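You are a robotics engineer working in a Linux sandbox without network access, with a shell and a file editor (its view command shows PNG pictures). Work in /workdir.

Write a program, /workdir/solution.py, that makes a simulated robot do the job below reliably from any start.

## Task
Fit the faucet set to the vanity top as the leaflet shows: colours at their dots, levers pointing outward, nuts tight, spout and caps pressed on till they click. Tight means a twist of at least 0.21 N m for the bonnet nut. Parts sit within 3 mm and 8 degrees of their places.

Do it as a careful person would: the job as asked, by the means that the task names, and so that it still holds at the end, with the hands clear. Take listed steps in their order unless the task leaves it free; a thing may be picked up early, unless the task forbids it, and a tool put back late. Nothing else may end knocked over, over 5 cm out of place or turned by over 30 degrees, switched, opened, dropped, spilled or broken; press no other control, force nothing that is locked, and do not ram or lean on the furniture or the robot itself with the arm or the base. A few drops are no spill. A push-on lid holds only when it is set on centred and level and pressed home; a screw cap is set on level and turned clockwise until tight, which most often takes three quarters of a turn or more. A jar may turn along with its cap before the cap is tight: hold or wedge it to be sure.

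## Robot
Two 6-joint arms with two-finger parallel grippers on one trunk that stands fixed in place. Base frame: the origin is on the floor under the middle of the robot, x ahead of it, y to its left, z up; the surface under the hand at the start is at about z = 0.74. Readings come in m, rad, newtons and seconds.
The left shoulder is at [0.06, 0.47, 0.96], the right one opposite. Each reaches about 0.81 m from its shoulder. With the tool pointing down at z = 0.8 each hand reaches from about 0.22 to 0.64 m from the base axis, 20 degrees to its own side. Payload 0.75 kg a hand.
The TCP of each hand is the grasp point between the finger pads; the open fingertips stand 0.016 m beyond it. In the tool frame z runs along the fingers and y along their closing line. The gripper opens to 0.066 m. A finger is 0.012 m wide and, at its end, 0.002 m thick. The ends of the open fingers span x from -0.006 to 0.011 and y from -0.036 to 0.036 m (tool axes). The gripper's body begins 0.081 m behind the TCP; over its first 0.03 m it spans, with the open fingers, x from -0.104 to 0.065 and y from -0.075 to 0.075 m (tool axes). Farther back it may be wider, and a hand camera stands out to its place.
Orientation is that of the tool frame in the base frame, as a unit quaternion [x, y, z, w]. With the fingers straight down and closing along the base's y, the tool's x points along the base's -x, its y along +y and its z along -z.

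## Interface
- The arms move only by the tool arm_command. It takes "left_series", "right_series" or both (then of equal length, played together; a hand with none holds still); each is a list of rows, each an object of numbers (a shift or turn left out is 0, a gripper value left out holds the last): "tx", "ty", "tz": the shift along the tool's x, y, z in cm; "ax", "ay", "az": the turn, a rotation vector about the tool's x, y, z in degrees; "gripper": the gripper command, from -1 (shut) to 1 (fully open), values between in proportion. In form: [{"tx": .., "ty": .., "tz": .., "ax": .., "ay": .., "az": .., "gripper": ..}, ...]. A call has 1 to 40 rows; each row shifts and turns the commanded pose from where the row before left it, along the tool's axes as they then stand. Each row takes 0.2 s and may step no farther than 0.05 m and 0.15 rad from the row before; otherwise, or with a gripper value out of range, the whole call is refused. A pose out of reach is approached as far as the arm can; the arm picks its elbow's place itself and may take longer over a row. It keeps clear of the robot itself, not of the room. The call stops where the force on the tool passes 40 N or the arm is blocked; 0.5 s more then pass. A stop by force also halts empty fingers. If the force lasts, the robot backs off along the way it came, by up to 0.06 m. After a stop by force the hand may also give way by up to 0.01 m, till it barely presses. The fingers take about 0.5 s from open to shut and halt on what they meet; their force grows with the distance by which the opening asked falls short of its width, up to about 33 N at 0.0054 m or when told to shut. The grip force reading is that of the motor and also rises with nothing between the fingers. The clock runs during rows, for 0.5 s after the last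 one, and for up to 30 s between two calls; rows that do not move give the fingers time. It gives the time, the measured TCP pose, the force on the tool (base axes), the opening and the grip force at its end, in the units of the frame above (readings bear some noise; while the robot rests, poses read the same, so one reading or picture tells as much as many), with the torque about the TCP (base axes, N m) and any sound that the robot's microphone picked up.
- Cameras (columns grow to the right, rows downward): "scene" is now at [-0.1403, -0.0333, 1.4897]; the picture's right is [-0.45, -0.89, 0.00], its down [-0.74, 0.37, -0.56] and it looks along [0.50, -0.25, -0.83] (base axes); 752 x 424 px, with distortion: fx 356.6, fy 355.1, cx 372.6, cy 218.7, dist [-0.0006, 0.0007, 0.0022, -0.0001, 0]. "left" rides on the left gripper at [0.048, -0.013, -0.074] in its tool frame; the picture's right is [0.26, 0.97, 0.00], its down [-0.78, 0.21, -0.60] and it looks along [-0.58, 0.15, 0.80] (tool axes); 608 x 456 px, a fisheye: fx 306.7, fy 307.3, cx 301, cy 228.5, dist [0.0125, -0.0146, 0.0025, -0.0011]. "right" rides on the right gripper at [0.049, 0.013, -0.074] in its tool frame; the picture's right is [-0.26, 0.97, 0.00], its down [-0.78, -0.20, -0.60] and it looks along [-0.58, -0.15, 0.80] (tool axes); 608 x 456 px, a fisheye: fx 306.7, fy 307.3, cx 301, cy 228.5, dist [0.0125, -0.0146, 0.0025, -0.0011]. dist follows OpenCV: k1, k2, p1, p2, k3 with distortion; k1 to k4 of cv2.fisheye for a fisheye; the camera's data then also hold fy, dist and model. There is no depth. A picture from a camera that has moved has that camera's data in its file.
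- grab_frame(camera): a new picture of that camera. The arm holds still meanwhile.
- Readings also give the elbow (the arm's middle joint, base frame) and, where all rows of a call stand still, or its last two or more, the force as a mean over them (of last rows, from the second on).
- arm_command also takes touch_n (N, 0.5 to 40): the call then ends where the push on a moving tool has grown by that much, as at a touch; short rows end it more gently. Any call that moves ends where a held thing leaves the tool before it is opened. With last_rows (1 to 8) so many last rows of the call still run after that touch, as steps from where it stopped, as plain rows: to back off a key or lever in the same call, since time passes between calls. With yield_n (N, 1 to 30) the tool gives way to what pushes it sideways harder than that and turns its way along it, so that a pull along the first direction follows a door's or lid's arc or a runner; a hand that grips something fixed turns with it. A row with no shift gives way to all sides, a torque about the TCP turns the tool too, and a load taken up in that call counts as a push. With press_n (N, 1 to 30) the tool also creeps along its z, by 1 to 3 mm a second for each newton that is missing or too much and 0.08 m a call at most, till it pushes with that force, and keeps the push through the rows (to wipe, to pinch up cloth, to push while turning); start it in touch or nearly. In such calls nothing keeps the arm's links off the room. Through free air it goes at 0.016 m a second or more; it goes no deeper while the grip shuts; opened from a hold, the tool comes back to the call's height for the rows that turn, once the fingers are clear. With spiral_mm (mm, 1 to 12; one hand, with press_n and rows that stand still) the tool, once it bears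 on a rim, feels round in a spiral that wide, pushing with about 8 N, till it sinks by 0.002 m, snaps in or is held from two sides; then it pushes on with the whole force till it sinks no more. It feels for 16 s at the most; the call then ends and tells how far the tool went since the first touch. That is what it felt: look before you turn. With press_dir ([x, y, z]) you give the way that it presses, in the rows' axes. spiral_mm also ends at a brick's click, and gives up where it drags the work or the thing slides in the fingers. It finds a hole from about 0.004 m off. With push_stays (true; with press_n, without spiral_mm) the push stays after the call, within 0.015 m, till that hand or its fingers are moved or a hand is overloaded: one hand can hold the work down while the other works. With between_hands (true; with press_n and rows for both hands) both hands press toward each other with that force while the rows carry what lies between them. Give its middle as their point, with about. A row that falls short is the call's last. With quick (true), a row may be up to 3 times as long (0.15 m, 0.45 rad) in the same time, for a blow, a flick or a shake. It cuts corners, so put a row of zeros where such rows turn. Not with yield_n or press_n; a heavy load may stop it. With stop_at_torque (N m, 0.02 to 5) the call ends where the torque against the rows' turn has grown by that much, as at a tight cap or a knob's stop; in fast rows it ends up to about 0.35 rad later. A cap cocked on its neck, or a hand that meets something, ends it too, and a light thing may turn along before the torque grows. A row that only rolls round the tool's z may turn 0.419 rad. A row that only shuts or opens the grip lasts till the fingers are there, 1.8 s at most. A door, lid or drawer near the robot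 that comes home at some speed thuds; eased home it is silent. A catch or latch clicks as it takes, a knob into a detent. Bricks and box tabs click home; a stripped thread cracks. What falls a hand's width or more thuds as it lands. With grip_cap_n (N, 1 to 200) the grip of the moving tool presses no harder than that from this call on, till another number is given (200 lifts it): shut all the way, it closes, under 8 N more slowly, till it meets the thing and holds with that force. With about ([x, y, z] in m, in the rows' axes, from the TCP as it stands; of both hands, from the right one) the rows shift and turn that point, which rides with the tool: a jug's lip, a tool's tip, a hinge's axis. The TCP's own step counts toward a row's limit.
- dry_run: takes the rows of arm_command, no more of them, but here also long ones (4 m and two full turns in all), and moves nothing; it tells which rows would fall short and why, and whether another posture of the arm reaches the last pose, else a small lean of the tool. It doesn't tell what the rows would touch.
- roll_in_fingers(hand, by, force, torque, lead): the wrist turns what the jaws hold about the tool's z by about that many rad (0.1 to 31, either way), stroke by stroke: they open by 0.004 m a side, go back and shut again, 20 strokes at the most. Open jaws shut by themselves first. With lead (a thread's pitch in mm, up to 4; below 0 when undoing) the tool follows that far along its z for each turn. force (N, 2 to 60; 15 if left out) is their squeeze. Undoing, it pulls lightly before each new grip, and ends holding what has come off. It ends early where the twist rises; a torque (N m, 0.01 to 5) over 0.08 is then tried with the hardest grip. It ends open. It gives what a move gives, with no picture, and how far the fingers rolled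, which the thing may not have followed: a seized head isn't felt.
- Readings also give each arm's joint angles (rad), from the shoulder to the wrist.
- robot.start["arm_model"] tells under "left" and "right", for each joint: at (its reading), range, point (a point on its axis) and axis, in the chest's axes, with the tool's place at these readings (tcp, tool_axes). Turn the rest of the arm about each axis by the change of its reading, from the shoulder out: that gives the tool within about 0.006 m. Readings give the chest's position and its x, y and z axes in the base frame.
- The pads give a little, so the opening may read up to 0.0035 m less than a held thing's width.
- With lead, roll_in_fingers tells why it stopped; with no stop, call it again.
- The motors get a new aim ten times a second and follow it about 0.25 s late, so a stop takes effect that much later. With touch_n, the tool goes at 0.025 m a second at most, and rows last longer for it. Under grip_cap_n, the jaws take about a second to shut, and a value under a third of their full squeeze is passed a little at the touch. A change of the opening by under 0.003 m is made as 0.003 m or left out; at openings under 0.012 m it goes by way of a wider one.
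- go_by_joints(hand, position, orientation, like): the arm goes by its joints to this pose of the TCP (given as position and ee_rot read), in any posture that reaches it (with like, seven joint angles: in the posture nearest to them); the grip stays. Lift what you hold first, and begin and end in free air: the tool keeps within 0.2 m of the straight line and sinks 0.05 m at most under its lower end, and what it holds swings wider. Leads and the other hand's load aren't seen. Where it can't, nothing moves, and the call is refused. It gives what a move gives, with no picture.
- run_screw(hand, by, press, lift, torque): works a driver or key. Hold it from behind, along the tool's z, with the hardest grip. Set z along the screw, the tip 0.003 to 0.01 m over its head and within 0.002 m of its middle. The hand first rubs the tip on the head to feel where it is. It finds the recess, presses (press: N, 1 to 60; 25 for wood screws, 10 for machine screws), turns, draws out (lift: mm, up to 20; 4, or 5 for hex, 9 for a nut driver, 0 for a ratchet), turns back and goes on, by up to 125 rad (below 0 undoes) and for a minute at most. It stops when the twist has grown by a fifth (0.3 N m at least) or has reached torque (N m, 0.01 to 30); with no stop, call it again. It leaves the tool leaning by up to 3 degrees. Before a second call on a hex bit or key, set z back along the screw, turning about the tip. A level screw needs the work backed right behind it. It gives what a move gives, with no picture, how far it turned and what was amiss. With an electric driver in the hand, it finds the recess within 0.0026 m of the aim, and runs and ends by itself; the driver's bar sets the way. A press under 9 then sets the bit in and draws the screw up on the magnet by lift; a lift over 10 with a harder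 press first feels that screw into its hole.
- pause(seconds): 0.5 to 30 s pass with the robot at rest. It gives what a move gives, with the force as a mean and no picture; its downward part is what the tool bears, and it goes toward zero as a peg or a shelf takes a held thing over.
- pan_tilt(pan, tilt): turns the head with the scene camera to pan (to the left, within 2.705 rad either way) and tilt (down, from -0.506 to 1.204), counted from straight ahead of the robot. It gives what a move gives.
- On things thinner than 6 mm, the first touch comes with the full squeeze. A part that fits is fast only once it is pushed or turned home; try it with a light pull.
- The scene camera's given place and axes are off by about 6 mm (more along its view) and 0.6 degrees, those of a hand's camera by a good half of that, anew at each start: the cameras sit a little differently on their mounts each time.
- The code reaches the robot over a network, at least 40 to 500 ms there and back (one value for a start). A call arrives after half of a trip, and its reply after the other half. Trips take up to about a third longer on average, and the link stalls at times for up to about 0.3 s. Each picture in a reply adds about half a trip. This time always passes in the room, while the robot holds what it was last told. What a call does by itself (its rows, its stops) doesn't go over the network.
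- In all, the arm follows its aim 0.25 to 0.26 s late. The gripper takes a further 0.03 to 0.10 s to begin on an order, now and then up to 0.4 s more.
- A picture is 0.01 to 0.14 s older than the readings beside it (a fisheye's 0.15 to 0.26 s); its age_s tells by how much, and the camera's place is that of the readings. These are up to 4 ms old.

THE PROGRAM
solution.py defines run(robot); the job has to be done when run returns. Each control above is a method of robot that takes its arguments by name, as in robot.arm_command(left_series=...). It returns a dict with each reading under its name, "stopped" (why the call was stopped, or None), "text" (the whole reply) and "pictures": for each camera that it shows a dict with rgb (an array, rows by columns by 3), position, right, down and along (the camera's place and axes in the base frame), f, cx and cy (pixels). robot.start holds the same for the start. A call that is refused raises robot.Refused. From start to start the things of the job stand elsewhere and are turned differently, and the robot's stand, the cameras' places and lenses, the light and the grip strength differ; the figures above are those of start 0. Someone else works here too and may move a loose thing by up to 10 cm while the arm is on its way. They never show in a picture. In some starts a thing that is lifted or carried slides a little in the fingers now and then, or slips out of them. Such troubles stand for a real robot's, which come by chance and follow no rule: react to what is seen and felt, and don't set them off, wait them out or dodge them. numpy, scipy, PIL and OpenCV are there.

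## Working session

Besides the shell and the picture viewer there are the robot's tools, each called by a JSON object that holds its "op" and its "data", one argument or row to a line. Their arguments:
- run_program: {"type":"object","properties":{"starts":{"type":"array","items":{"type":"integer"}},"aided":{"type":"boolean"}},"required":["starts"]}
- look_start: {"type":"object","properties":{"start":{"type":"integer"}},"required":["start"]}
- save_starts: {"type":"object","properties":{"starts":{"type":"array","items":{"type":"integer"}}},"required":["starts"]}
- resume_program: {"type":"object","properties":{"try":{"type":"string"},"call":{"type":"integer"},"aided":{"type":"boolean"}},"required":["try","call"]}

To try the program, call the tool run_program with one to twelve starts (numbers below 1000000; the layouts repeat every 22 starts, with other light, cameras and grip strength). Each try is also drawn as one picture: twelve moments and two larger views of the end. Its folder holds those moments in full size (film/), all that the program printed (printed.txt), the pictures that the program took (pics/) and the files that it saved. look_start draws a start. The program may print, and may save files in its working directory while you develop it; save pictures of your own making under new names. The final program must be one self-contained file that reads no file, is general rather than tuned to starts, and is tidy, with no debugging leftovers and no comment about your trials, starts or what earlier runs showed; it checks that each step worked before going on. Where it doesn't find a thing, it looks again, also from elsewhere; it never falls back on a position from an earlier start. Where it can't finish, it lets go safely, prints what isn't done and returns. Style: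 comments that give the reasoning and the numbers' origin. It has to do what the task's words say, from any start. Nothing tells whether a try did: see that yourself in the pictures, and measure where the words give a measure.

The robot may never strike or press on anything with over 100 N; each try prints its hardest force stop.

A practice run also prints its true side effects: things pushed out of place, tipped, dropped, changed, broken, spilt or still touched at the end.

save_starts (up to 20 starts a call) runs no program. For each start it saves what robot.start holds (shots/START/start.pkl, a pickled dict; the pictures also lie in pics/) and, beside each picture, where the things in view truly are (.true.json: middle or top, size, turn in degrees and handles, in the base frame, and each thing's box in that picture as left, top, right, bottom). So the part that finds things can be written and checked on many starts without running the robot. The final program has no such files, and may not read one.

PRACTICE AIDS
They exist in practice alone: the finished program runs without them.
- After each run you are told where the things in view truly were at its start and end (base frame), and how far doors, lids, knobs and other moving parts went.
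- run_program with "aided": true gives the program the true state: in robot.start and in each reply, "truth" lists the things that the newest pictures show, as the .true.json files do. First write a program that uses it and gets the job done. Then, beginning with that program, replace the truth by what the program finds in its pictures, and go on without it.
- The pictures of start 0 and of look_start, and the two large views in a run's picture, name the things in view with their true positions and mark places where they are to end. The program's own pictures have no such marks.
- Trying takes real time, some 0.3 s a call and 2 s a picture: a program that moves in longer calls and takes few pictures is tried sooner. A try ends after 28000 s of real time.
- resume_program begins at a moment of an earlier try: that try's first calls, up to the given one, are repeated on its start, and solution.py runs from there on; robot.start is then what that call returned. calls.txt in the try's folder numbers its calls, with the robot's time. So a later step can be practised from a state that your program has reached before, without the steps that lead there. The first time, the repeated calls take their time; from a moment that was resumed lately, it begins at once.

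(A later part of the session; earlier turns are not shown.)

{"op": "run_program", "data": {
  "starts": [312,322,323,324,325,326,327,328,329,330,331]
}}

```text
start 312: the program ran to its end; ended at 2314 s after 1204 calls; force stops 5, the hardest at 40 N; side effects: none; picture: runs/048_start312/film.png
truly, at the start (base frame, m): red-banded cartridge middle [0.618, 0.078, 0.782], turned -120.0 degrees; handle bell middle [0.523, 0.13, 0.763], turned -76.0 degrees; faucet lever middle [0.65, -0.556, 0.766], turned -86.0 degrees; blue-banded cartridge middle [0.677, 0.182, 0.782], turned -120.0 degrees; handle bell middle [0.531, -0.5, 0.763], turned -96.0 degrees; faucet lever middle [0.73, -0.551, 0.766], turned -86.0 degrees; base ring middle [0.441, -0.012, 0.744], turned -81.0 degrees; base ring middle [0.454, -0.503, 0.744], turned -94.0 degrees; base ring middle [0.429, 0.091, 0.744], turned -55.0 degrees; seal sleeve middle [0.339, 0.084, 0.749], turned -113.0 degrees; lift pin middle [0.648, 0.13, 0.79], turned -120.0 degrees; drain stopper middle [0.471, -0.634, 0.762], turned -106.0 degrees; bonnet nut middle [0.517, 0.005, 0.749], turned -90.0 degrees; red index cap middle [0.366, -0.527, 0.747], turned -84.0 degrees; bonnet nut middle [0.386, -0.48, 0.749], turned -76.0 degrees; blue index cap middle [0.445, 0.19, 0.747], turned -64.0 degrees
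truly, at the end (base frame, m): handle bell middle [0.579, -0.149, 0.856], turned -126.0 degrees; faucet lever middle [0.578, -0.119, 0.887], turned 90.0 degrees; handle bell middle [0.579, -0.351, 0.856], turned -171.0 degrees; faucet lever middle [0.578, -0.382, 0.887], turned -91.0 degrees; base ring middle [0.579, -0.148, 0.829], turned 80.0 degrees; base ring middle [0.579, -0.351, 0.829], turned -173.0 degrees; base ring middle [0.579, -0.25, 0.829], turned -88.0 degrees; lift pin middle [0.617, -0.25, 0.869], turned 73.0 degrees; drain stopper middle [0.46, -0.25, 0.77], turned -63.0 degrees; red index cap middle [0.578, -0.149, 0.902], turned -113.0 degrees; blue index cap middle [0.579, -0.352, 0.902], turned -139.0 degrees; faucet spout middle [0.54, -0.25, 0.904], turned -89.0 degrees
Trying again, as the base ring slipped out of the fingers.
Trying again, as the right hand was stopped: stopped in row 6 (right hand): the force on the tool passed its limit at 40 N (the readings are from after the stop); the commanded pose is now the measured one.
Trying again, as the right hand was stopped: stopped in row 5 (right hand): the force on the tool passed its limit at 40 N (the readings are from after the stop); the commanded pose is now the measured one.
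Trying again, as the right hand was stopped: stopped in row 3 (right hand): the force on the tool passed its limit at 40 N (the readings are from after the stop); the commanded pose is now the measured one.
Trying again, as the right hand was stopped: stopped in row 4 (right hand): the force on the tool passed its limit at 40 N (the readings are from after the stop); the commanded pose is now the measured one.
Trying again, as the right hand was stopped: stopped in row 4 (right hand): the force on the tool passed its limit at 40 N (the readings are from after the stop); the commanded pose is now the measured one.
The faucet set is fitted.

start 322: the program ran to its end; ended at 2285 s after 1241 calls; force stops 0; side effects: none; picture: runs/048_start322/film.png
truly, at the start (base frame, m): red-banded cartridge middle [0.62, 0.084, 0.782], turned -90.0 degrees; handle bell middle [0.508, 0.154, 0.763], turned -118.0 degrees; faucet lever middle [0.609, -0.522, 0.766], turned -97.0 degrees; blue-banded cartridge middle [0.621, 0.204, 0.782], turned -90.0 degrees; faucet lever middle [0.688, -0.532, 0.766], turned -97.0 degrees; base ring middle [0.435, 0.039, 0.744], turned -104.0 degrees; base ring middle [0.301, -0.515, 0.744], turned -100.0 degrees; base ring middle [0.396, 0.131, 0.744], turned -74.0 degrees; seal sleeve middle [0.326, 0.166, 0.749], turned -68.0 degrees; lift pin middle [0.62, 0.144, 0.79], turned -90.0 degrees; drain stopper middle [0.491, -0.63, 0.762], turned -73.0 degrees; bonnet nut middle [0.517, 0.06, 0.749], turned -80.0 degrees; red index cap middle [0.298, -0.606, 0.747], turned -76.0 degrees; bonnet nut middle [0.405, -0.526, 0.749], turned -56.0 degrees; blue index cap middle [0.397, 0.241, 0.747], turned -73.0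 degrees; faucet spout middle [0.639, -0.626, 0.829], turned -97.0 degrees
truly, at the end (base frame, m): handle bell middle [0.528, -0.098, 0.856], turned -117.0 degrees; faucet lever middle [0.528, -0.069, 0.887], turned 90.0 degrees; handle bell middle [0.527, -0.302, 0.856], turned -19.0 degrees; faucet lever middle [0.529, -0.332, 0.887], turned -87.0 degrees; base ring middle [0.528, -0.098, 0.829], turned -104.0 degrees; base ring middle [0.528, -0.301, 0.829], turned -70.0 degrees; base ring middle [0.528, -0.2, 0.829], turned -119.0 degrees; seal sleeve middle [0.528, -0.199, 0.839], turned -128.0 degrees; lift pin middle [0.567, -0.202, 0.869], turned -121.0 degrees; drain stopper middle [0.41, -0.199, 0.77], turned -6.0 degrees; red index cap middle [0.528, -0.098, 0.902], turned 73.0 degrees; blue index cap middle [0.528, -0.302, 0.902], turned -149.0 degrees; faucet spout middle [0.49, -0.201, 0.904], turned -89.0 degrees
Trying again, as the base ring slipped out of the fingers.
Trying again, as the handle bell slipped out of the fingers.
Trying again, as the drain stopper slipped out of the fingers.
The faucet set is fitted.

start 323: the program ran to its end; ended at 2026 s after 1068 calls; force stops 0; side effects: none; picture: runs/048_start323/film.png
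truly, at the start (base frame, m): red-banded cartridge middle [0.531, 0.065, 0.782], turned -88.0 degrees; handle bell middle [0.439, 0.104, 0.763], turned -129.0 degrees; faucet lever middle [0.561, -0.551, 0.766], turned -117.0 degrees; blue-banded cartridge middle [0.527, 0.185, 0.782], turned -88.0 degrees; handle bell middle [0.415, -0.611, 0.763], turned -100.0 degrees; faucet lever middle [0.632, -0.588, 0.766], turned -117.0 degrees; base ring middle [0.339, -0.001, 0.744], turned -126.0 degrees; base ring middle [0.251, -0.552, 0.744], turned -77.0 degrees; base ring middle [0.338, 0.12, 0.744], turned -56.0 degrees; seal sleeve middle [0.231, 0.11, 0.749], turned -85.0 degrees; lift pin middle [0.529, 0.125, 0.79], turned -88.0 degrees; drain stopper middle [0.342, -0.666, 0.762], turned -92.0 degrees; bonnet nut middle [0.421, -0.004, 0.749], turned -121.0 degrees; red index cap middle [0.269, -0.623, 0.747], turned -110.0 degrees; blue index cap middle [0.42, 0.188, 0.747], turned -104.0 degrees; faucet spout middle [0.552, -0.659, 0.829], turned -117.0 degrees
truly, at the end (base frame, m): handle bell middle [0.478, -0.148, 0.856], turned -151.0 degrees; faucet lever middle [0.478, -0.119, 0.887], turned 90.0 degrees; handle bell middle [0.478, -0.352, 0.856], turned -25.0 degrees; faucet lever middle [0.478, -0.381, 0.887], turned -89.0 degrees; base ring middle [0.478, -0.148, 0.829], turned 88.0 degrees; base ring middle [0.478, -0.352, 0.829], turned -47.0 degrees; base ring middle [0.479, -0.25, 0.829], turned -71.0 degrees; lift pin middle [0.517, -0.25, 0.869], turned -45.0 degrees; drain stopper middle [0.36, -0.251, 0.77], turned -16.0 degrees; red index cap middle [0.478, -0.149, 0.902], turned -35.0 degrees; blue index cap middle [0.478, -0.352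, 0.902], turned -153.0 degrees; faucet spout middle [0.44, -0.25, 0.904], turned -90.0 degrees
Trying again, as the base ring is not where it was.
Trying again, as the handle bell slipped out of the fingers.
The faucet set is fitted.

start 324: the program ran to its end; ended at 1977 s after 961 calls; force stops 0; side effects: none; picture: runs/048_start324/film.png
truly, at the start (base frame, m): red-banded cartridge middle [0.588, -0.166, 0.782], turned -76.0 degrees; handle bell middle [0.449, 0.011, 0.763], turned -77.0 degrees; faucet lever middle [0.554, -0.653, 0.766], turned -110.0 degrees; blue-banded cartridge middle [0.559, -0.049, 0.782], turned -76.0 degrees; handle bell middle [0.428, -0.585, 0.763], turned -98.0 degrees; faucet lever middle [0.629, -0.681, 0.766], turned -110.0 degrees; base ring middle [0.333, -0.086, 0.744], turned -117.0 degrees; base ring middle [0.311, -0.652, 0.744], turned -62.0 degrees; base ring middle [0.322, 0.072, 0.744], turned -90.0 degrees; seal sleeve middle [0.263, -0.011, 0.749], turned -83.0 degrees; drain stopper middle [0.422, -0.671, 0.762], turned -77.0 degrees; bonnet nut middle [0.425, -0.079, 0.749], turned -59.0 degrees; red index cap middle [0.349, -0.747, 0.747], turned -128.0 degrees; bonnet nut middle [0.308, -0.577, 0.749], turned -123.0 degrees; blue index cap middle [0.476, -0.047, 0.747], turned -65.0 degrees; faucet spout middle [0.56, -0.761, 0.829], turned -110.0 degrees
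truly, at the end (base frame, m): red-banded cartridge middle [0.477, -0.249, 0.867], turned -61.0 degrees; handle bell middle [0.478, -0.249, 0.856], turned -92.0 degrees; faucet lever middle [0.478, -0.219, 0.887], turned 89.0 degrees; blue-banded cartridge middle [0.478, -0.452, 0.867], turned -107.0 degrees; handle bell middle [0.478, -0.452, 0.856], turned -9.0 degrees; faucet lever middle [0.479, -0.482, 0.887], turned -87.0 degrees; base ring middle [0.479, -0.249, 0.829], turned 178.0 degrees; base ring middle [0.478, -0.452, 0.829], turned -33.0 degrees; base ring middle [0.477, -0.351, 0.829], turned -135.0 degrees; seal sleeve middle [0.479, -0.35, 0.839], turned -66.0 degrees; lift pin middle [0.517, -0.35, 0.869], turned -89.0 degrees; drain stopper middle [0.361, -0.35, 0.77], turned -48.0 degrees; bonnet nut middle [0.478, -0.248, 0.853], turned -45.0 degrees; blue index cap middle [0.478, -0.452, 0.902], turned -109.0 degrees; faucet spout middle [0.44, -0.35, 0.904], turned -90.0 degrees
Trying again, as the fingers did not get down beside the base ring.
Trying again, as the base ring is not where it was.
The faucet set is fitted.

start 325: the program ran to its end; ended at 1833 s after 1005 calls; force stops 0; side effects: none; picture: runs/048_start325/film.png
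truly, at the start (base frame, m): red-banded cartridge middle [0.589, 0.063, 0.782], turned -85.0 degrees; handle bell middle [0.43, 0.101, 0.763], turned -106.0 degrees; faucet lever middle [0.495, -0.555, 0.766], turned -95.0 degrees; blue-banded cartridge middle [0.578, 0.183, 0.782], turned -85.0 degrees; handle bell middle [0.358, -0.597, 0.763], turned -95.0 degrees; faucet lever middle [0.575, -0.562, 0.766], turned -95.0 degrees; base ring middle [0.286, 0.014, 0.744], turned -91.0 degrees; base ring middle [0.292, -0.513, 0.744], turned -92.0 degrees; base ring middle [0.345, 0.106, 0.744], turned -111.0 degrees; seal sleeve middle [0.235, 0.107, 0.749], turned -93.0 degrees; lift pin middle [0.583, 0.123, 0.79], turned -85.0 degrees; drain stopper middle [0.374, -0.7, 0.762], turned -64.0 degrees; bonnet nut middle [0.4, 0.005, 0.749], turned -70.0 degrees; red index cap middle [0.233, -0.65, 0.747], turned -97.0 degrees; blue index cap middle [0.365, 0.22, 0.747], turned -76.0 degrees; faucet spout middle [0.529, -0.658, 0.829], turned -95.0 degrees
truly, at the end (base frame, m): handle bell middle [0.478, -0.148, 0.856], turned -121.0 degrees; faucet lever middle [0.478, -0.119, 0.887], turned 89.0 degrees; handle bell middle [0.478, -0.351, 0.856], turned -50.0 degrees; faucet lever middle [0.478, -0.381, 0.887], turned -90.0 degrees; base ring middle [0.478, -0.148, 0.829], turned 119.0 degrees; base ring middle [0.478, -0.351, 0.829], turned 12.0 degrees; base ring middle [0.478, -0.25, 0.829], turned -140.0 degrees; lift pin middle [0.517, -0.25, 0.869], turned 105.0 degrees; drain stopper middle [0.359, -0.25, 0.77], turned 11.0 degrees; red index cap middle [0.477, -0.149, 0.902], turned 8.0 degrees; blue index cap middle [0.478, -0.351, 0.902],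 turned -137.0 degrees; faucet spout middle [0.44, -0.25, 0.904], turned -90.0 degrees; peg board middle [0.529, -0.598, 0.766], turned -94.0 degrees
The faucet set is fitted.

start 326: the program ran to its end; ended at 2003 s after 953 calls; force stops 1, the hardest at 40 N; side effects: none; picture: runs/048_start326/film.png
truly, at the start (base frame, m): red-banded cartridge middle [0.532, -0.11, 0.782], turned -76.0 degrees; handle bell middle [0.411, 0.004, 0.763], turned -67.0 degrees; faucet lever middle [0.525, -0.682, 0.766], turned -116.0 degrees; blue-banded cartridge middle [0.503, 0.006, 0.782], turned -76.0 degrees; handle bell middle [0.361, -0.726, 0.763], turned -85.0 degrees; faucet lever middle [0.596, -0.717, 0.766], turned -116.0 degrees; base ring middle [0.313, -0.096, 0.744], turned -105.0 degrees; base ring middle [0.278, -0.61, 0.744], turned -81.0 degrees; base ring middle [0.287, 0.05, 0.744], turned -102.0 degrees; seal sleeve middle [0.262, -0.033, 0.749], turned -75.0 degrees; lift pin middle [0.518, -0.052, 0.79], turned -76.0 degrees; drain stopper middle [0.337, -0.814, 0.762], turned -119.0 degrees; bonnet nut middle [0.423, -0.108, 0.749], turned -110.0 degrees; red index cap middle [0.255, -0.767, 0.747], turned -67.0 degrees; bonnet nut middle [0.367, -0.62, 0.749], turned -75.0 degrees; blue index cap middle [0.382, 0.068, 0.747], turned -95.0 degrees
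truly, at the end (base frame, m): red-banded cartridge middle [0.477, -0.249, 0.867], turned -106.0 degrees; handle bell middle [0.478, -0.248, 0.856], turned -97.0 degrees; blue-banded cartridge middle [0.478, -0.452, 0.867], turned -105.0 degrees; handle bell middle [0.478, -0.451, 0.856], turned -25.0 degrees; faucet lever middle [0.478, -0.482, 0.887], turned -90.0 degrees; base ring middle [0.478, -0.248, 0.829], turned -165.0 degrees; base ring middle [0.478, -0.452, 0.829], turned 10.0 degrees; base ring middle [0.478, -0.349, 0.829], turned -145.0 degrees; seal sleeve middle [0.478, -0.351, 0.839], turned -116.0 degrees; lift pin middle [0.517, -0.351, 0.869], turned -107.0 degrees; drain stopper middle [0.361, -0.35, 0.77], turned -60.0 degrees; bonnet nut middle [0.478, -0.248, 0.853], turned -6.0 degrees; blue index cap middle [0.478, -0.452, 0.902], turned -160.0 degrees; faucet spout middle [0.44, -0.352, 0.904], turned -87.0 degrees
Trying again, as the bonnet nut slipped out of the fingers.
Trying again, as the right hand was stopped: stopped in row 2 (right hand): the force on the tool passed its limit at 40 N (the readings are from after the stop); the commanded pose is now the measured one.
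The faucet set is fitted.

start 327: the program ran to its end; ended at 2041 s after 980 calls; force stops 0; side effects: none; picture: runs/048_start327/film.png
truly, at the start (base frame, m): red-banded cartridge middle [0.577, -0.014, 0.782], turned -61.0 degrees; handle bell middle [0.433, 0.028, 0.763], turned -95.0 degrees; faucet lever middle [0.589, -0.639, 0.766], turned -123.0 degrees; blue-banded cartridge middle [0.518, 0.091, 0.782], turned -61.0 degrees; handle bell middle [0.435, -0.748, 0.763], turned -58.0 degrees; faucet lever middle [0.656, -0.683, 0.766], turned -123.0 degrees; base ring middle [0.353, -0.115, 0.744], turned -108.0 degrees; base ring middle [0.296, -0.632, 0.744], turned -66.0 degrees; base ring middle [0.313, 0.04, 0.744], turned -101.0 degrees; seal sleeve middle [0.236, -0.034, 0.749], turned -114.0 degrees; lift pin middle [0.547, 0.038, 0.79], turned -61.0 degrees; drain stopper middle [0.302, -0.79, 0.762], turned -87.0 degrees; bonnet nut middle [0.435, -0.076, 0.749], turned -97.0 degrees; red index cap middle [0.245, -0.71, 0.747], turned -73.0 degrees; bonnet nut middle [0.409, -0.621, 0.749], turned -127.0 degrees; blue index cap middle [0.373, 0.027, 0.747], turned -59.0 degrees
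truly, at the end (base frame, m): red-banded cartridge middle [0.478, -0.249, 0.867], turned -75.0 degrees; handle bell middle [0.478, -0.248, 0.856], turned -108.0 degrees; faucet lever middle [0.478, -0.219, 0.887], turned 89.0 degrees; blue-banded cartridge middle [0.477, -0.452, 0.867], turned -138.0 degrees; handle bell middle [0.478, -0.452, 0.856], turned -28.0 degrees; faucet lever middle [0.478, -0.482, 0.887], turned -88.0 degrees; base ring middle [0.479, -0.248, 0.829], turned 162.0 degrees; base ring middle [0.478, -0.452, 0.829], turned -7.0 degrees; base ring middle [0.478, -0.35, 0.829], turned -116.0 degrees; seal sleeve middle [0.477, -0.35, 0.839], turned 91.0 degrees; lift pin middle [0.517, -0.35, 0.869], turned -74.0 degrees; drain stopper middle [0.359, -0.35, 0.77], turned -13.0 degrees; red index cap middle [0.478, -0.249, 0.902], turned 17.0 degrees; blue index cap middle [0.477, -0.452, 0.902], turned -119.0 degrees; faucet spout middle [0.44, -0.35, 0.904], turned -90.0 degrees
The faucet set is fitted.

start 328: the program ran to its end; ended at 1760 s after 965 calls; force stops 0; side effects: none; picture: runs/048_start328/film.png
truly, at the start (base frame, m): red-banded cartridge middle [0.559, -0.027, 0.782], turned -101.0 degrees; handle bell middle [0.443, -0.033, 0.763], turned -112.0 degrees; faucet lever middle [0.459, -0.617, 0.766], turned -72.0 degrees; blue-banded cartridge middle [0.581, 0.091, 0.782], turned -101.0 degrees; handle bell middle [0.357, -0.652, 0.763], turned -98.0 degrees; faucet lever middle [0.535, -0.592, 0.766], turned -72.0 degrees; base ring middle [0.213, -0.03, 0.744], turned -86.0 degrees; base ring middle [0.293, -0.56, 0.744], turned -95.0 degrees; base ring middle [0.353, 0.068, 0.744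], turned -84.0 degrees; seal sleeve middle [0.251, 0.041, 0.749], turned -107.0 degrees; lift pin middle [0.57, 0.032, 0.79], turned -101.0 degrees; drain stopper middle [0.281, -0.671, 0.762], turned -92.0 degrees; bonnet nut middle [0.358, -0.001, 0.749], turned -70.0 degrees; red index cap middle [0.219, -0.665, 0.747], turned -112.0 degrees; blue index cap middle [0.452, 0.104, 0.747], turned -105.0 degrees; faucet spout middle [0.53, -0.699, 0.829], turned -72.0 degrees
truly, at the end (base frame, m): handle bell middle [0.428, -0.198, 0.856], turned -158.0 degrees; faucet lever middle [0.428, -0.431, 0.887], turned -88.0 degrees; handle bell middle [0.428, -0.401, 0.856], turned -53.0 degrees; faucet lever middle [0.427, -0.169, 0.887], turned 90.0 degrees; base ring middle [0.429, -0.199, 0.829], turned -25.0 degrees; base ring middle [0.428, -0.402, 0.829], turned 9.0 degrees; base ring middle [0.428, -0.3, 0.829], turned -114.0 degrees; lift pin middle [0.467, -0.299, 0.869], turned -104.0 degrees; drain stopper middle [0.309, -0.3, 0.77], turned -18.0 degrees; red index cap middle [0.427, -0.199, 0.902], turned -67.0 degrees; blue index cap middle [0.427, -0.402, 0.902], turned 179.0 degrees; faucet spout middle [0.39, -0.301, 0.904], turned -89.0 degrees; peg board middle [0.508, -0.642, 0.766], turned -71.0 degrees
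The faucet set is fitted.

start 329: the program ran to its end; ended at 1849 s after 1049 calls; force stops 0; side effects: none; picture: runs/048_start329/film.png
truly, at the start (base frame, m): red-banded cartridge middle [0.558, -0.007, 0.782], turned -101.0 degrees; handle bell middle [0.41, 0.13, 0.763], turned -97.0 degrees; faucet lever middle [0.545, -0.568, 0.766], turned -107.0 degrees; blue-banded cartridge middle [0.581, 0.111, 0.782], turned -101.0 degrees; handle bell middle [0.368, -0.596, 0.763], turned -83.0 degrees; faucet lever middle [0.621, -0.591, 0.766], turned -107.0 degrees; base ring middle [0.307, 0.015, 0.744], turned -58.0 degrees; base ring middle [0.284, -0.562, 0.744], turned -73.0 degrees; base ring middle [0.313, 0.164, 0.744], turned -119.0 degrees; seal sleeve middle [0.239, 0.051, 0.749], turned -91.0 degrees; lift pin middle [0.569, 0.052, 0.79], turned -101.0 degrees; drain stopper middle [0.254, -0.711, 0.762], turned -94.0 degrees; bonnet nut middle [0.448, 0.042, 0.749], turned -103.0 degrees; red index cap middle [0.344, -0.662, 0.747], turned -104.0 degrees; blue index cap middle [0.523, 0.194, 0.747], turned -68.0 degrees; faucet spout middle [0.556, -0.676, 0.829], turned -107.0 degrees
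truly, at the end (base frame, m): handle bell middle [0.479, -0.148, 0.856], turned -113.0 degrees; faucet lever middle [0.478, -0.119, 0.887], turned 90.0 degrees; handle bell middle [0.478, -0.351, 0.856], turned -53.0 degrees; faucet lever middle [0.478, -0.382, 0.887], turned -89.0 degrees; base ring middle [0.478, -0.148, 0.829], turned 150.0 degrees; base ring middle [0.478, -0.351, 0.829], turned -43.0 degrees; base ring middle [0.479, -0.25, 0.829], turned -148.0 degrees; lift pin middle [0.517, -0.249, 0.869], turned -44.0 degrees; drain stopper middle [0.36, -0.25, 0.77], turned -19.0 degrees; red index cap middle [0.478, -0.149, 0.902], turned -45.0 degrees; blue index cap middle [0.478, -0.352, 0.902], turned -143.0 degrees; faucet spout middle [0.44, -0.251, 0.904], turned -89.0 degrees
The faucet set is fitted.

start 330: the program ran to its end; ended at 2007 s after 992 calls; force stops 0; side effects: none; picture: runs/048_start330/film.png
truly, at the start (base frame, m): red-banded cartridge middle [0.458, -0.014, 0.782], turned -122.0 degrees; handle bell middle [0.362, 0.064, 0.763], turned -74.0 degrees; faucet lever middle [0.528, -0.6, 0.766], turned -97.0 degrees; blue-banded cartridge middle [0.522, 0.088, 0.782], turned -122.0 degrees; handle bell middle [0.34, -0.662, 0.763], turned -75.0 degrees; faucet lever middle [0.607, -0.61, 0.766], turned -97.0 degrees; base ring middle [0.238, -0.037, 0.744], turned -73.0 degrees; base ring middle [0.294, -0.549, 0.744], turned -91.0 degrees; base ring middle [0.23, 0.096, 0.744], turned -101.0 degrees; seal sleeve middle [0.294, 0.074, 0.749], turned -76.0 degrees; lift pin middle [0.49, 0.037, 0.79], turned -122.0 degrees; drain stopper middle [0.342, -0.769, 0.762], turned -77.0 degrees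; bonnet nut middle [0.362, -0.069, 0.749], turned -70.0 degrees; red index cap middle [0.235, -0.691, 0.747], turned -88.0 degrees; blue index cap middle [0.334, 0.164, 0.747], turned -57.0 degrees; faucet spout middle [0.557, -0.704, 0.829], turned -97.0 degrees
truly, at the end (base frame, m): handle bell middle [0.428, -0.198, 0.856], turned -89.0 degrees; faucet lever middle [0.427, -0.169, 0.887], turned 90.0 degrees; handle bell middle [0.428, -0.401, 0.856], turned -29.0 degrees; faucet lever middle [0.427, -0.431, 0.887], turned -90.0 degrees; base ring middle [0.429, -0.198, 0.829], turned 109.0 degrees; base ring middle [0.429, -0.401, 0.829], turned 14.0 degrees; base ring middle [0.428, -0.3, 0.829], turned 137.0 degrees; seal sleeve middle [0.428, -0.3, 0.839], turned -75.0 degrees; lift pin middle [0.467, -0.301, 0.869], turned -134.0 degrees; drain stopper middle [0.31, -0.299, 0.77], turned -3.0 degrees; red index cap middle [0.428, -0.198, 0.902], turned 18.0 degrees; blue index cap middle [0.427, -0.401, 0.902], turned -116.0 degrees; faucet spout middle [0.39, -0.3, 0.904], turned -91.0 degrees
Trying again, as the bonnet nut slipped out of the fingers.
The faucet set is fitted.

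start 331: the program ran to its end; ended at 2563 s after 1228 calls; force stops 0; side effects: none; picture: runs/048_start331/film.png
truly, at the start (base frame, m): red-banded cartridge middle [0.632, 0.121, 0.782], turned -81.0 degrees; handle bell middle [0.512, 0.147, 0.763], turned -93.0 degrees; faucet lever middle [0.553, -0.499, 0.766], turned -90.0 degrees; blue-banded cartridge middle [0.613, 0.24, 0.782], turned -81.0 degrees; handle bell middle [0.412, -0.563, 0.763], turned -75.0 degrees; faucet lever middle [0.633, -0.499, 0.766], turned -90.0 degrees; base ring middle [0.404, 0.098, 0.744], turned -89.0 degrees; base ring middle [0.402, 0.2, 0.744], turned -74.0 degrees; seal sleeve middle [0.3, 0.152, 0.749], turned -99.0 degrees; lift pin middle [0.623, 0.18, 0.79], turned -81.0 degrees; drain stopper middle [0.44, -0.685, 0.762], turned -57.0 degrees; bonnet nut middle [0.511, 0.053, 0.749], turned -118.0 degrees; red index cap middle [0.398, -0.629, 0.747], turned -93.0 degrees; blue index cap middle [0.498, 0.281, 0.747], turned -94.0 degrees; faucet spout middle [0.596, -0.599, 0.829], turned -90.0 degrees; drilled block middle [0.623, 0.18, 0.754], turned -81.0 degrees
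truly, at the end (base frame, m): handle bell middle [0.528, -0.098, 0.856], turned -109.0 degrees; faucet lever middle [0.528, -0.069, 0.887], turned 90.0 degrees; handle bell middle [0.528, -0.301, 0.856], turned -46.0 degrees; faucet lever middle [0.529, -0.331, 0.887], turned -90.0 degrees; base ring middle [0.529, -0.098, 0.829], turned -135.0 degrees; base ring middle [0.529, -0.302, 0.829], turned -163.0 degrees; base ring middle [0.527, -0.2, 0.829], turned -121.0 degrees; lift pin middle [0.567, -0.2, 0.869], turned 106.0 degrees; drain stopper middle [0.409, -0.2, 0.77], turned 3.0 degrees; red index cap middle [0.528, -0.098, 0.902], turned 40.0 degrees; blue index cap middle [0.528, -0.301, 0.902], turned -171.0 degrees; faucet spout middle [0.49, -0.2, 0.904], turned -90.0 degrees; peg board middle [0.591, -0.539, 0.766], turned -88.0 degrees
Trying again, as the fingers did not get down beside the lift pin.
The faucet set is fitted.
```

```bash
cd /workdir; python3 - <<'EOF'
import cv2,glob,numpy as np
ims=[]
for s in range(322,332):
    F=sorted((f for f in glob.glob(f'runs/048_start{s}/pics/*_right.png')),key=lambda f:int(f.split('/')[-1].split('_')[0]))
    for f in (F[-3],F[-1]):
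        im=cv2.resize(cv2.imread(f)[:330],(380,206),interpolation=cv2.INTER_AREA);cv2.putText(im,f'{s} '+f.split('/')[-1][:-4],(2,200),0,.45,(0,255,255));ims.append(im)
cv2.imwrite('pics/m1.png',np.vstack([np.hstack(ims[i:i+4]) for i in range(0,20,4)]))
EOF
for s in 312 326; do ls runs/048_start$s/pics | grep png | sort -n | sed 's/_right.png/r/;s/_left.png/l/' | tr '\n' ' '; echo; grep -v "arm_command$\|grab_frame$" runs/048_start$s/calls.txt | head -8; done; cmp solution.py runs/048_start331/solution.py && echo "solution.py is the file that ran"
```

```text
000l 000r 000_scene.png 004r 006r 009r 011r 015l 018l 020l 023l 025l 028l 030l 033l 037r 039r 042r 044r 047r 053l 066l 083r 098r 120r 122r 127l 140l 155r 167r 189r 194l 206l 227r 239r 265r 437r 442r 454r 480r 597r 600r 611r 637r 641l 659r 661r 663r 665r 667r 669r 672r 684r 697r 708r 735r 738r 751r 779r 782r 793r 820r 824l 837l 852r 865r 889r 892r 904r 929r 932r 946r 960r 970r 989r 993r 1004r 1028r 1031r 1043r 1070l 1081l 1096r 1108r 1129r 1139r 1160r 1165l 1182l 1189r 1203r 1228r 1231r 1246r 
000l 000r 000_scene.png 004r 006r 009r 011r 015l 018l 020l 023l 025l 028l 030l 033l 037r 039r 042r 044r 047r 052r 067r 091r 094r 110r 132r 136r 149r 174r 306r 309r 324r 326r 328r 331r 333r 335r 338r 349r 373r 508r 511r 523r 550r 552r 555r 567r 595r 597r 600r 614r 640r 643r 657r 681r 684r 697r 722r 725r 736r 761r 764r 777r 796r 799r 812r 832r 835r 846r 866r 878r 899r 910r 931r 934r 947r 969r 972r 984r 
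solution.py is the file that ran
```

View /workdir/pics/m1.png

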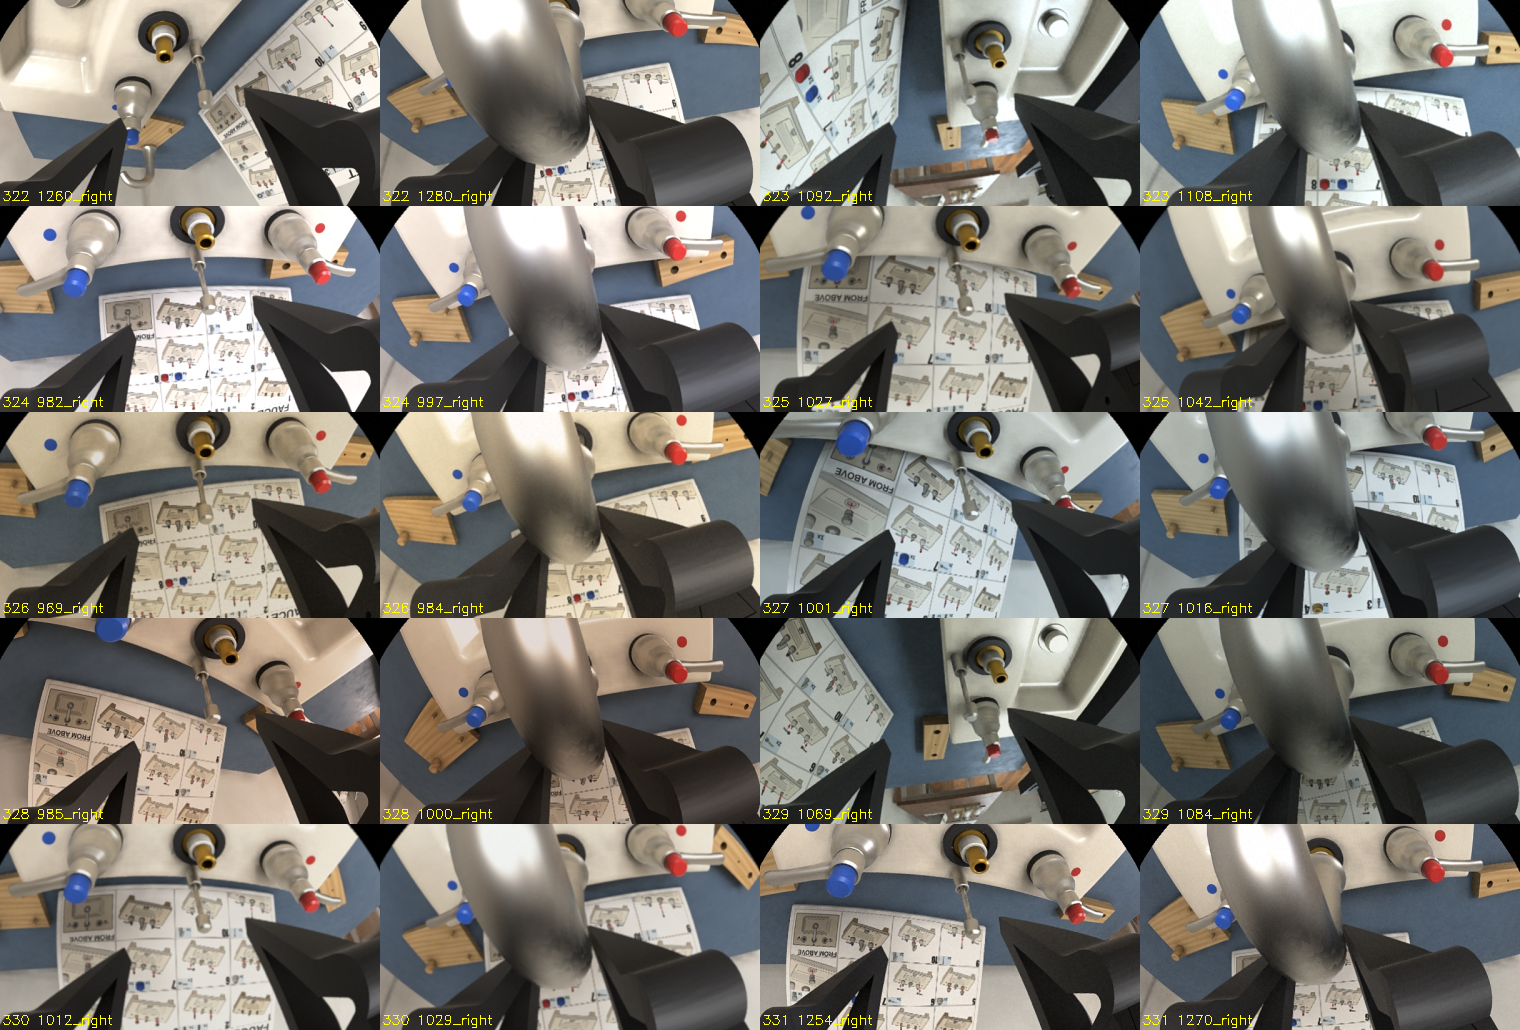

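View /workdir/runs/048_start326/film.png

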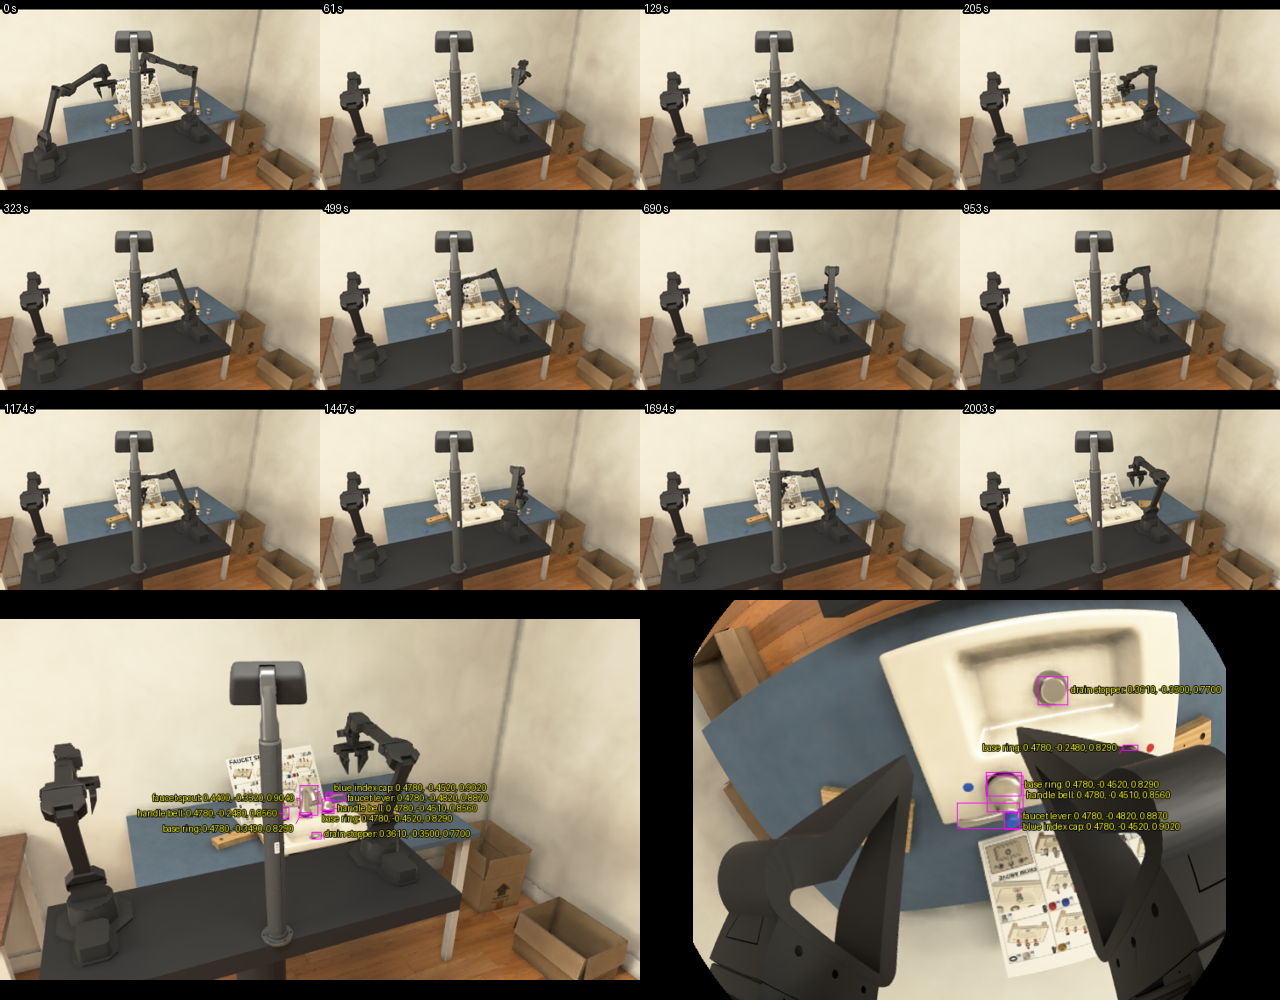

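```bash
cd /workdir; grep -n "^import\|^from" solution.py; grep -n "print(" solution.py; grep -niE "#.*(trial|earlier run|start [0-9]|debug|todo:)|pickle|truth|np\.load|imread|imwrite|[^.a-z_]open\(['\"]" solution.py; cmp solution.py runs/048_start322/solution.py && echo unchanged; cat runs/048_start*/printed.txt | cut -c1-60 | sort | uniq -c | sort -rn
```

```text
7:import itertools
8:import re
10:import cv2
11:import numpy as np
12:from scipy.interpolate import CubicSpline
13:from scipy.linalg import block_diag
14:from scipy.spatial.transform import Rotation
2219:                print(f'Trying again, as {trouble}.')
2240:                print(f'The {arm.side} hand is not clear: {trouble}.')
2268:        print('The faucet set is fitted.')
2270:        print(f'Stopped, as {trouble}. Not fitted:', ', '.join(kind.name for kind, *_ in todo))
unchanged
     11 The faucet set is fitted.
      6 Trying again, as the right hand was stopped: stopped in row 
      2 Trying again, as the handle bell slipped out of the fingers.
      2 Trying again, as the bonnet nut slipped out of the fingers.
      2 Trying again, as the base ring slipped out of the fingers.
      2 Trying again, as the base ring is not where it was.
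      1 Trying again, as the fingers did not get down beside the lif
      1 Trying again, as the fingers did not get down beside the bas
      1 Trying again, as the drain stopper slipped out of the finger
```

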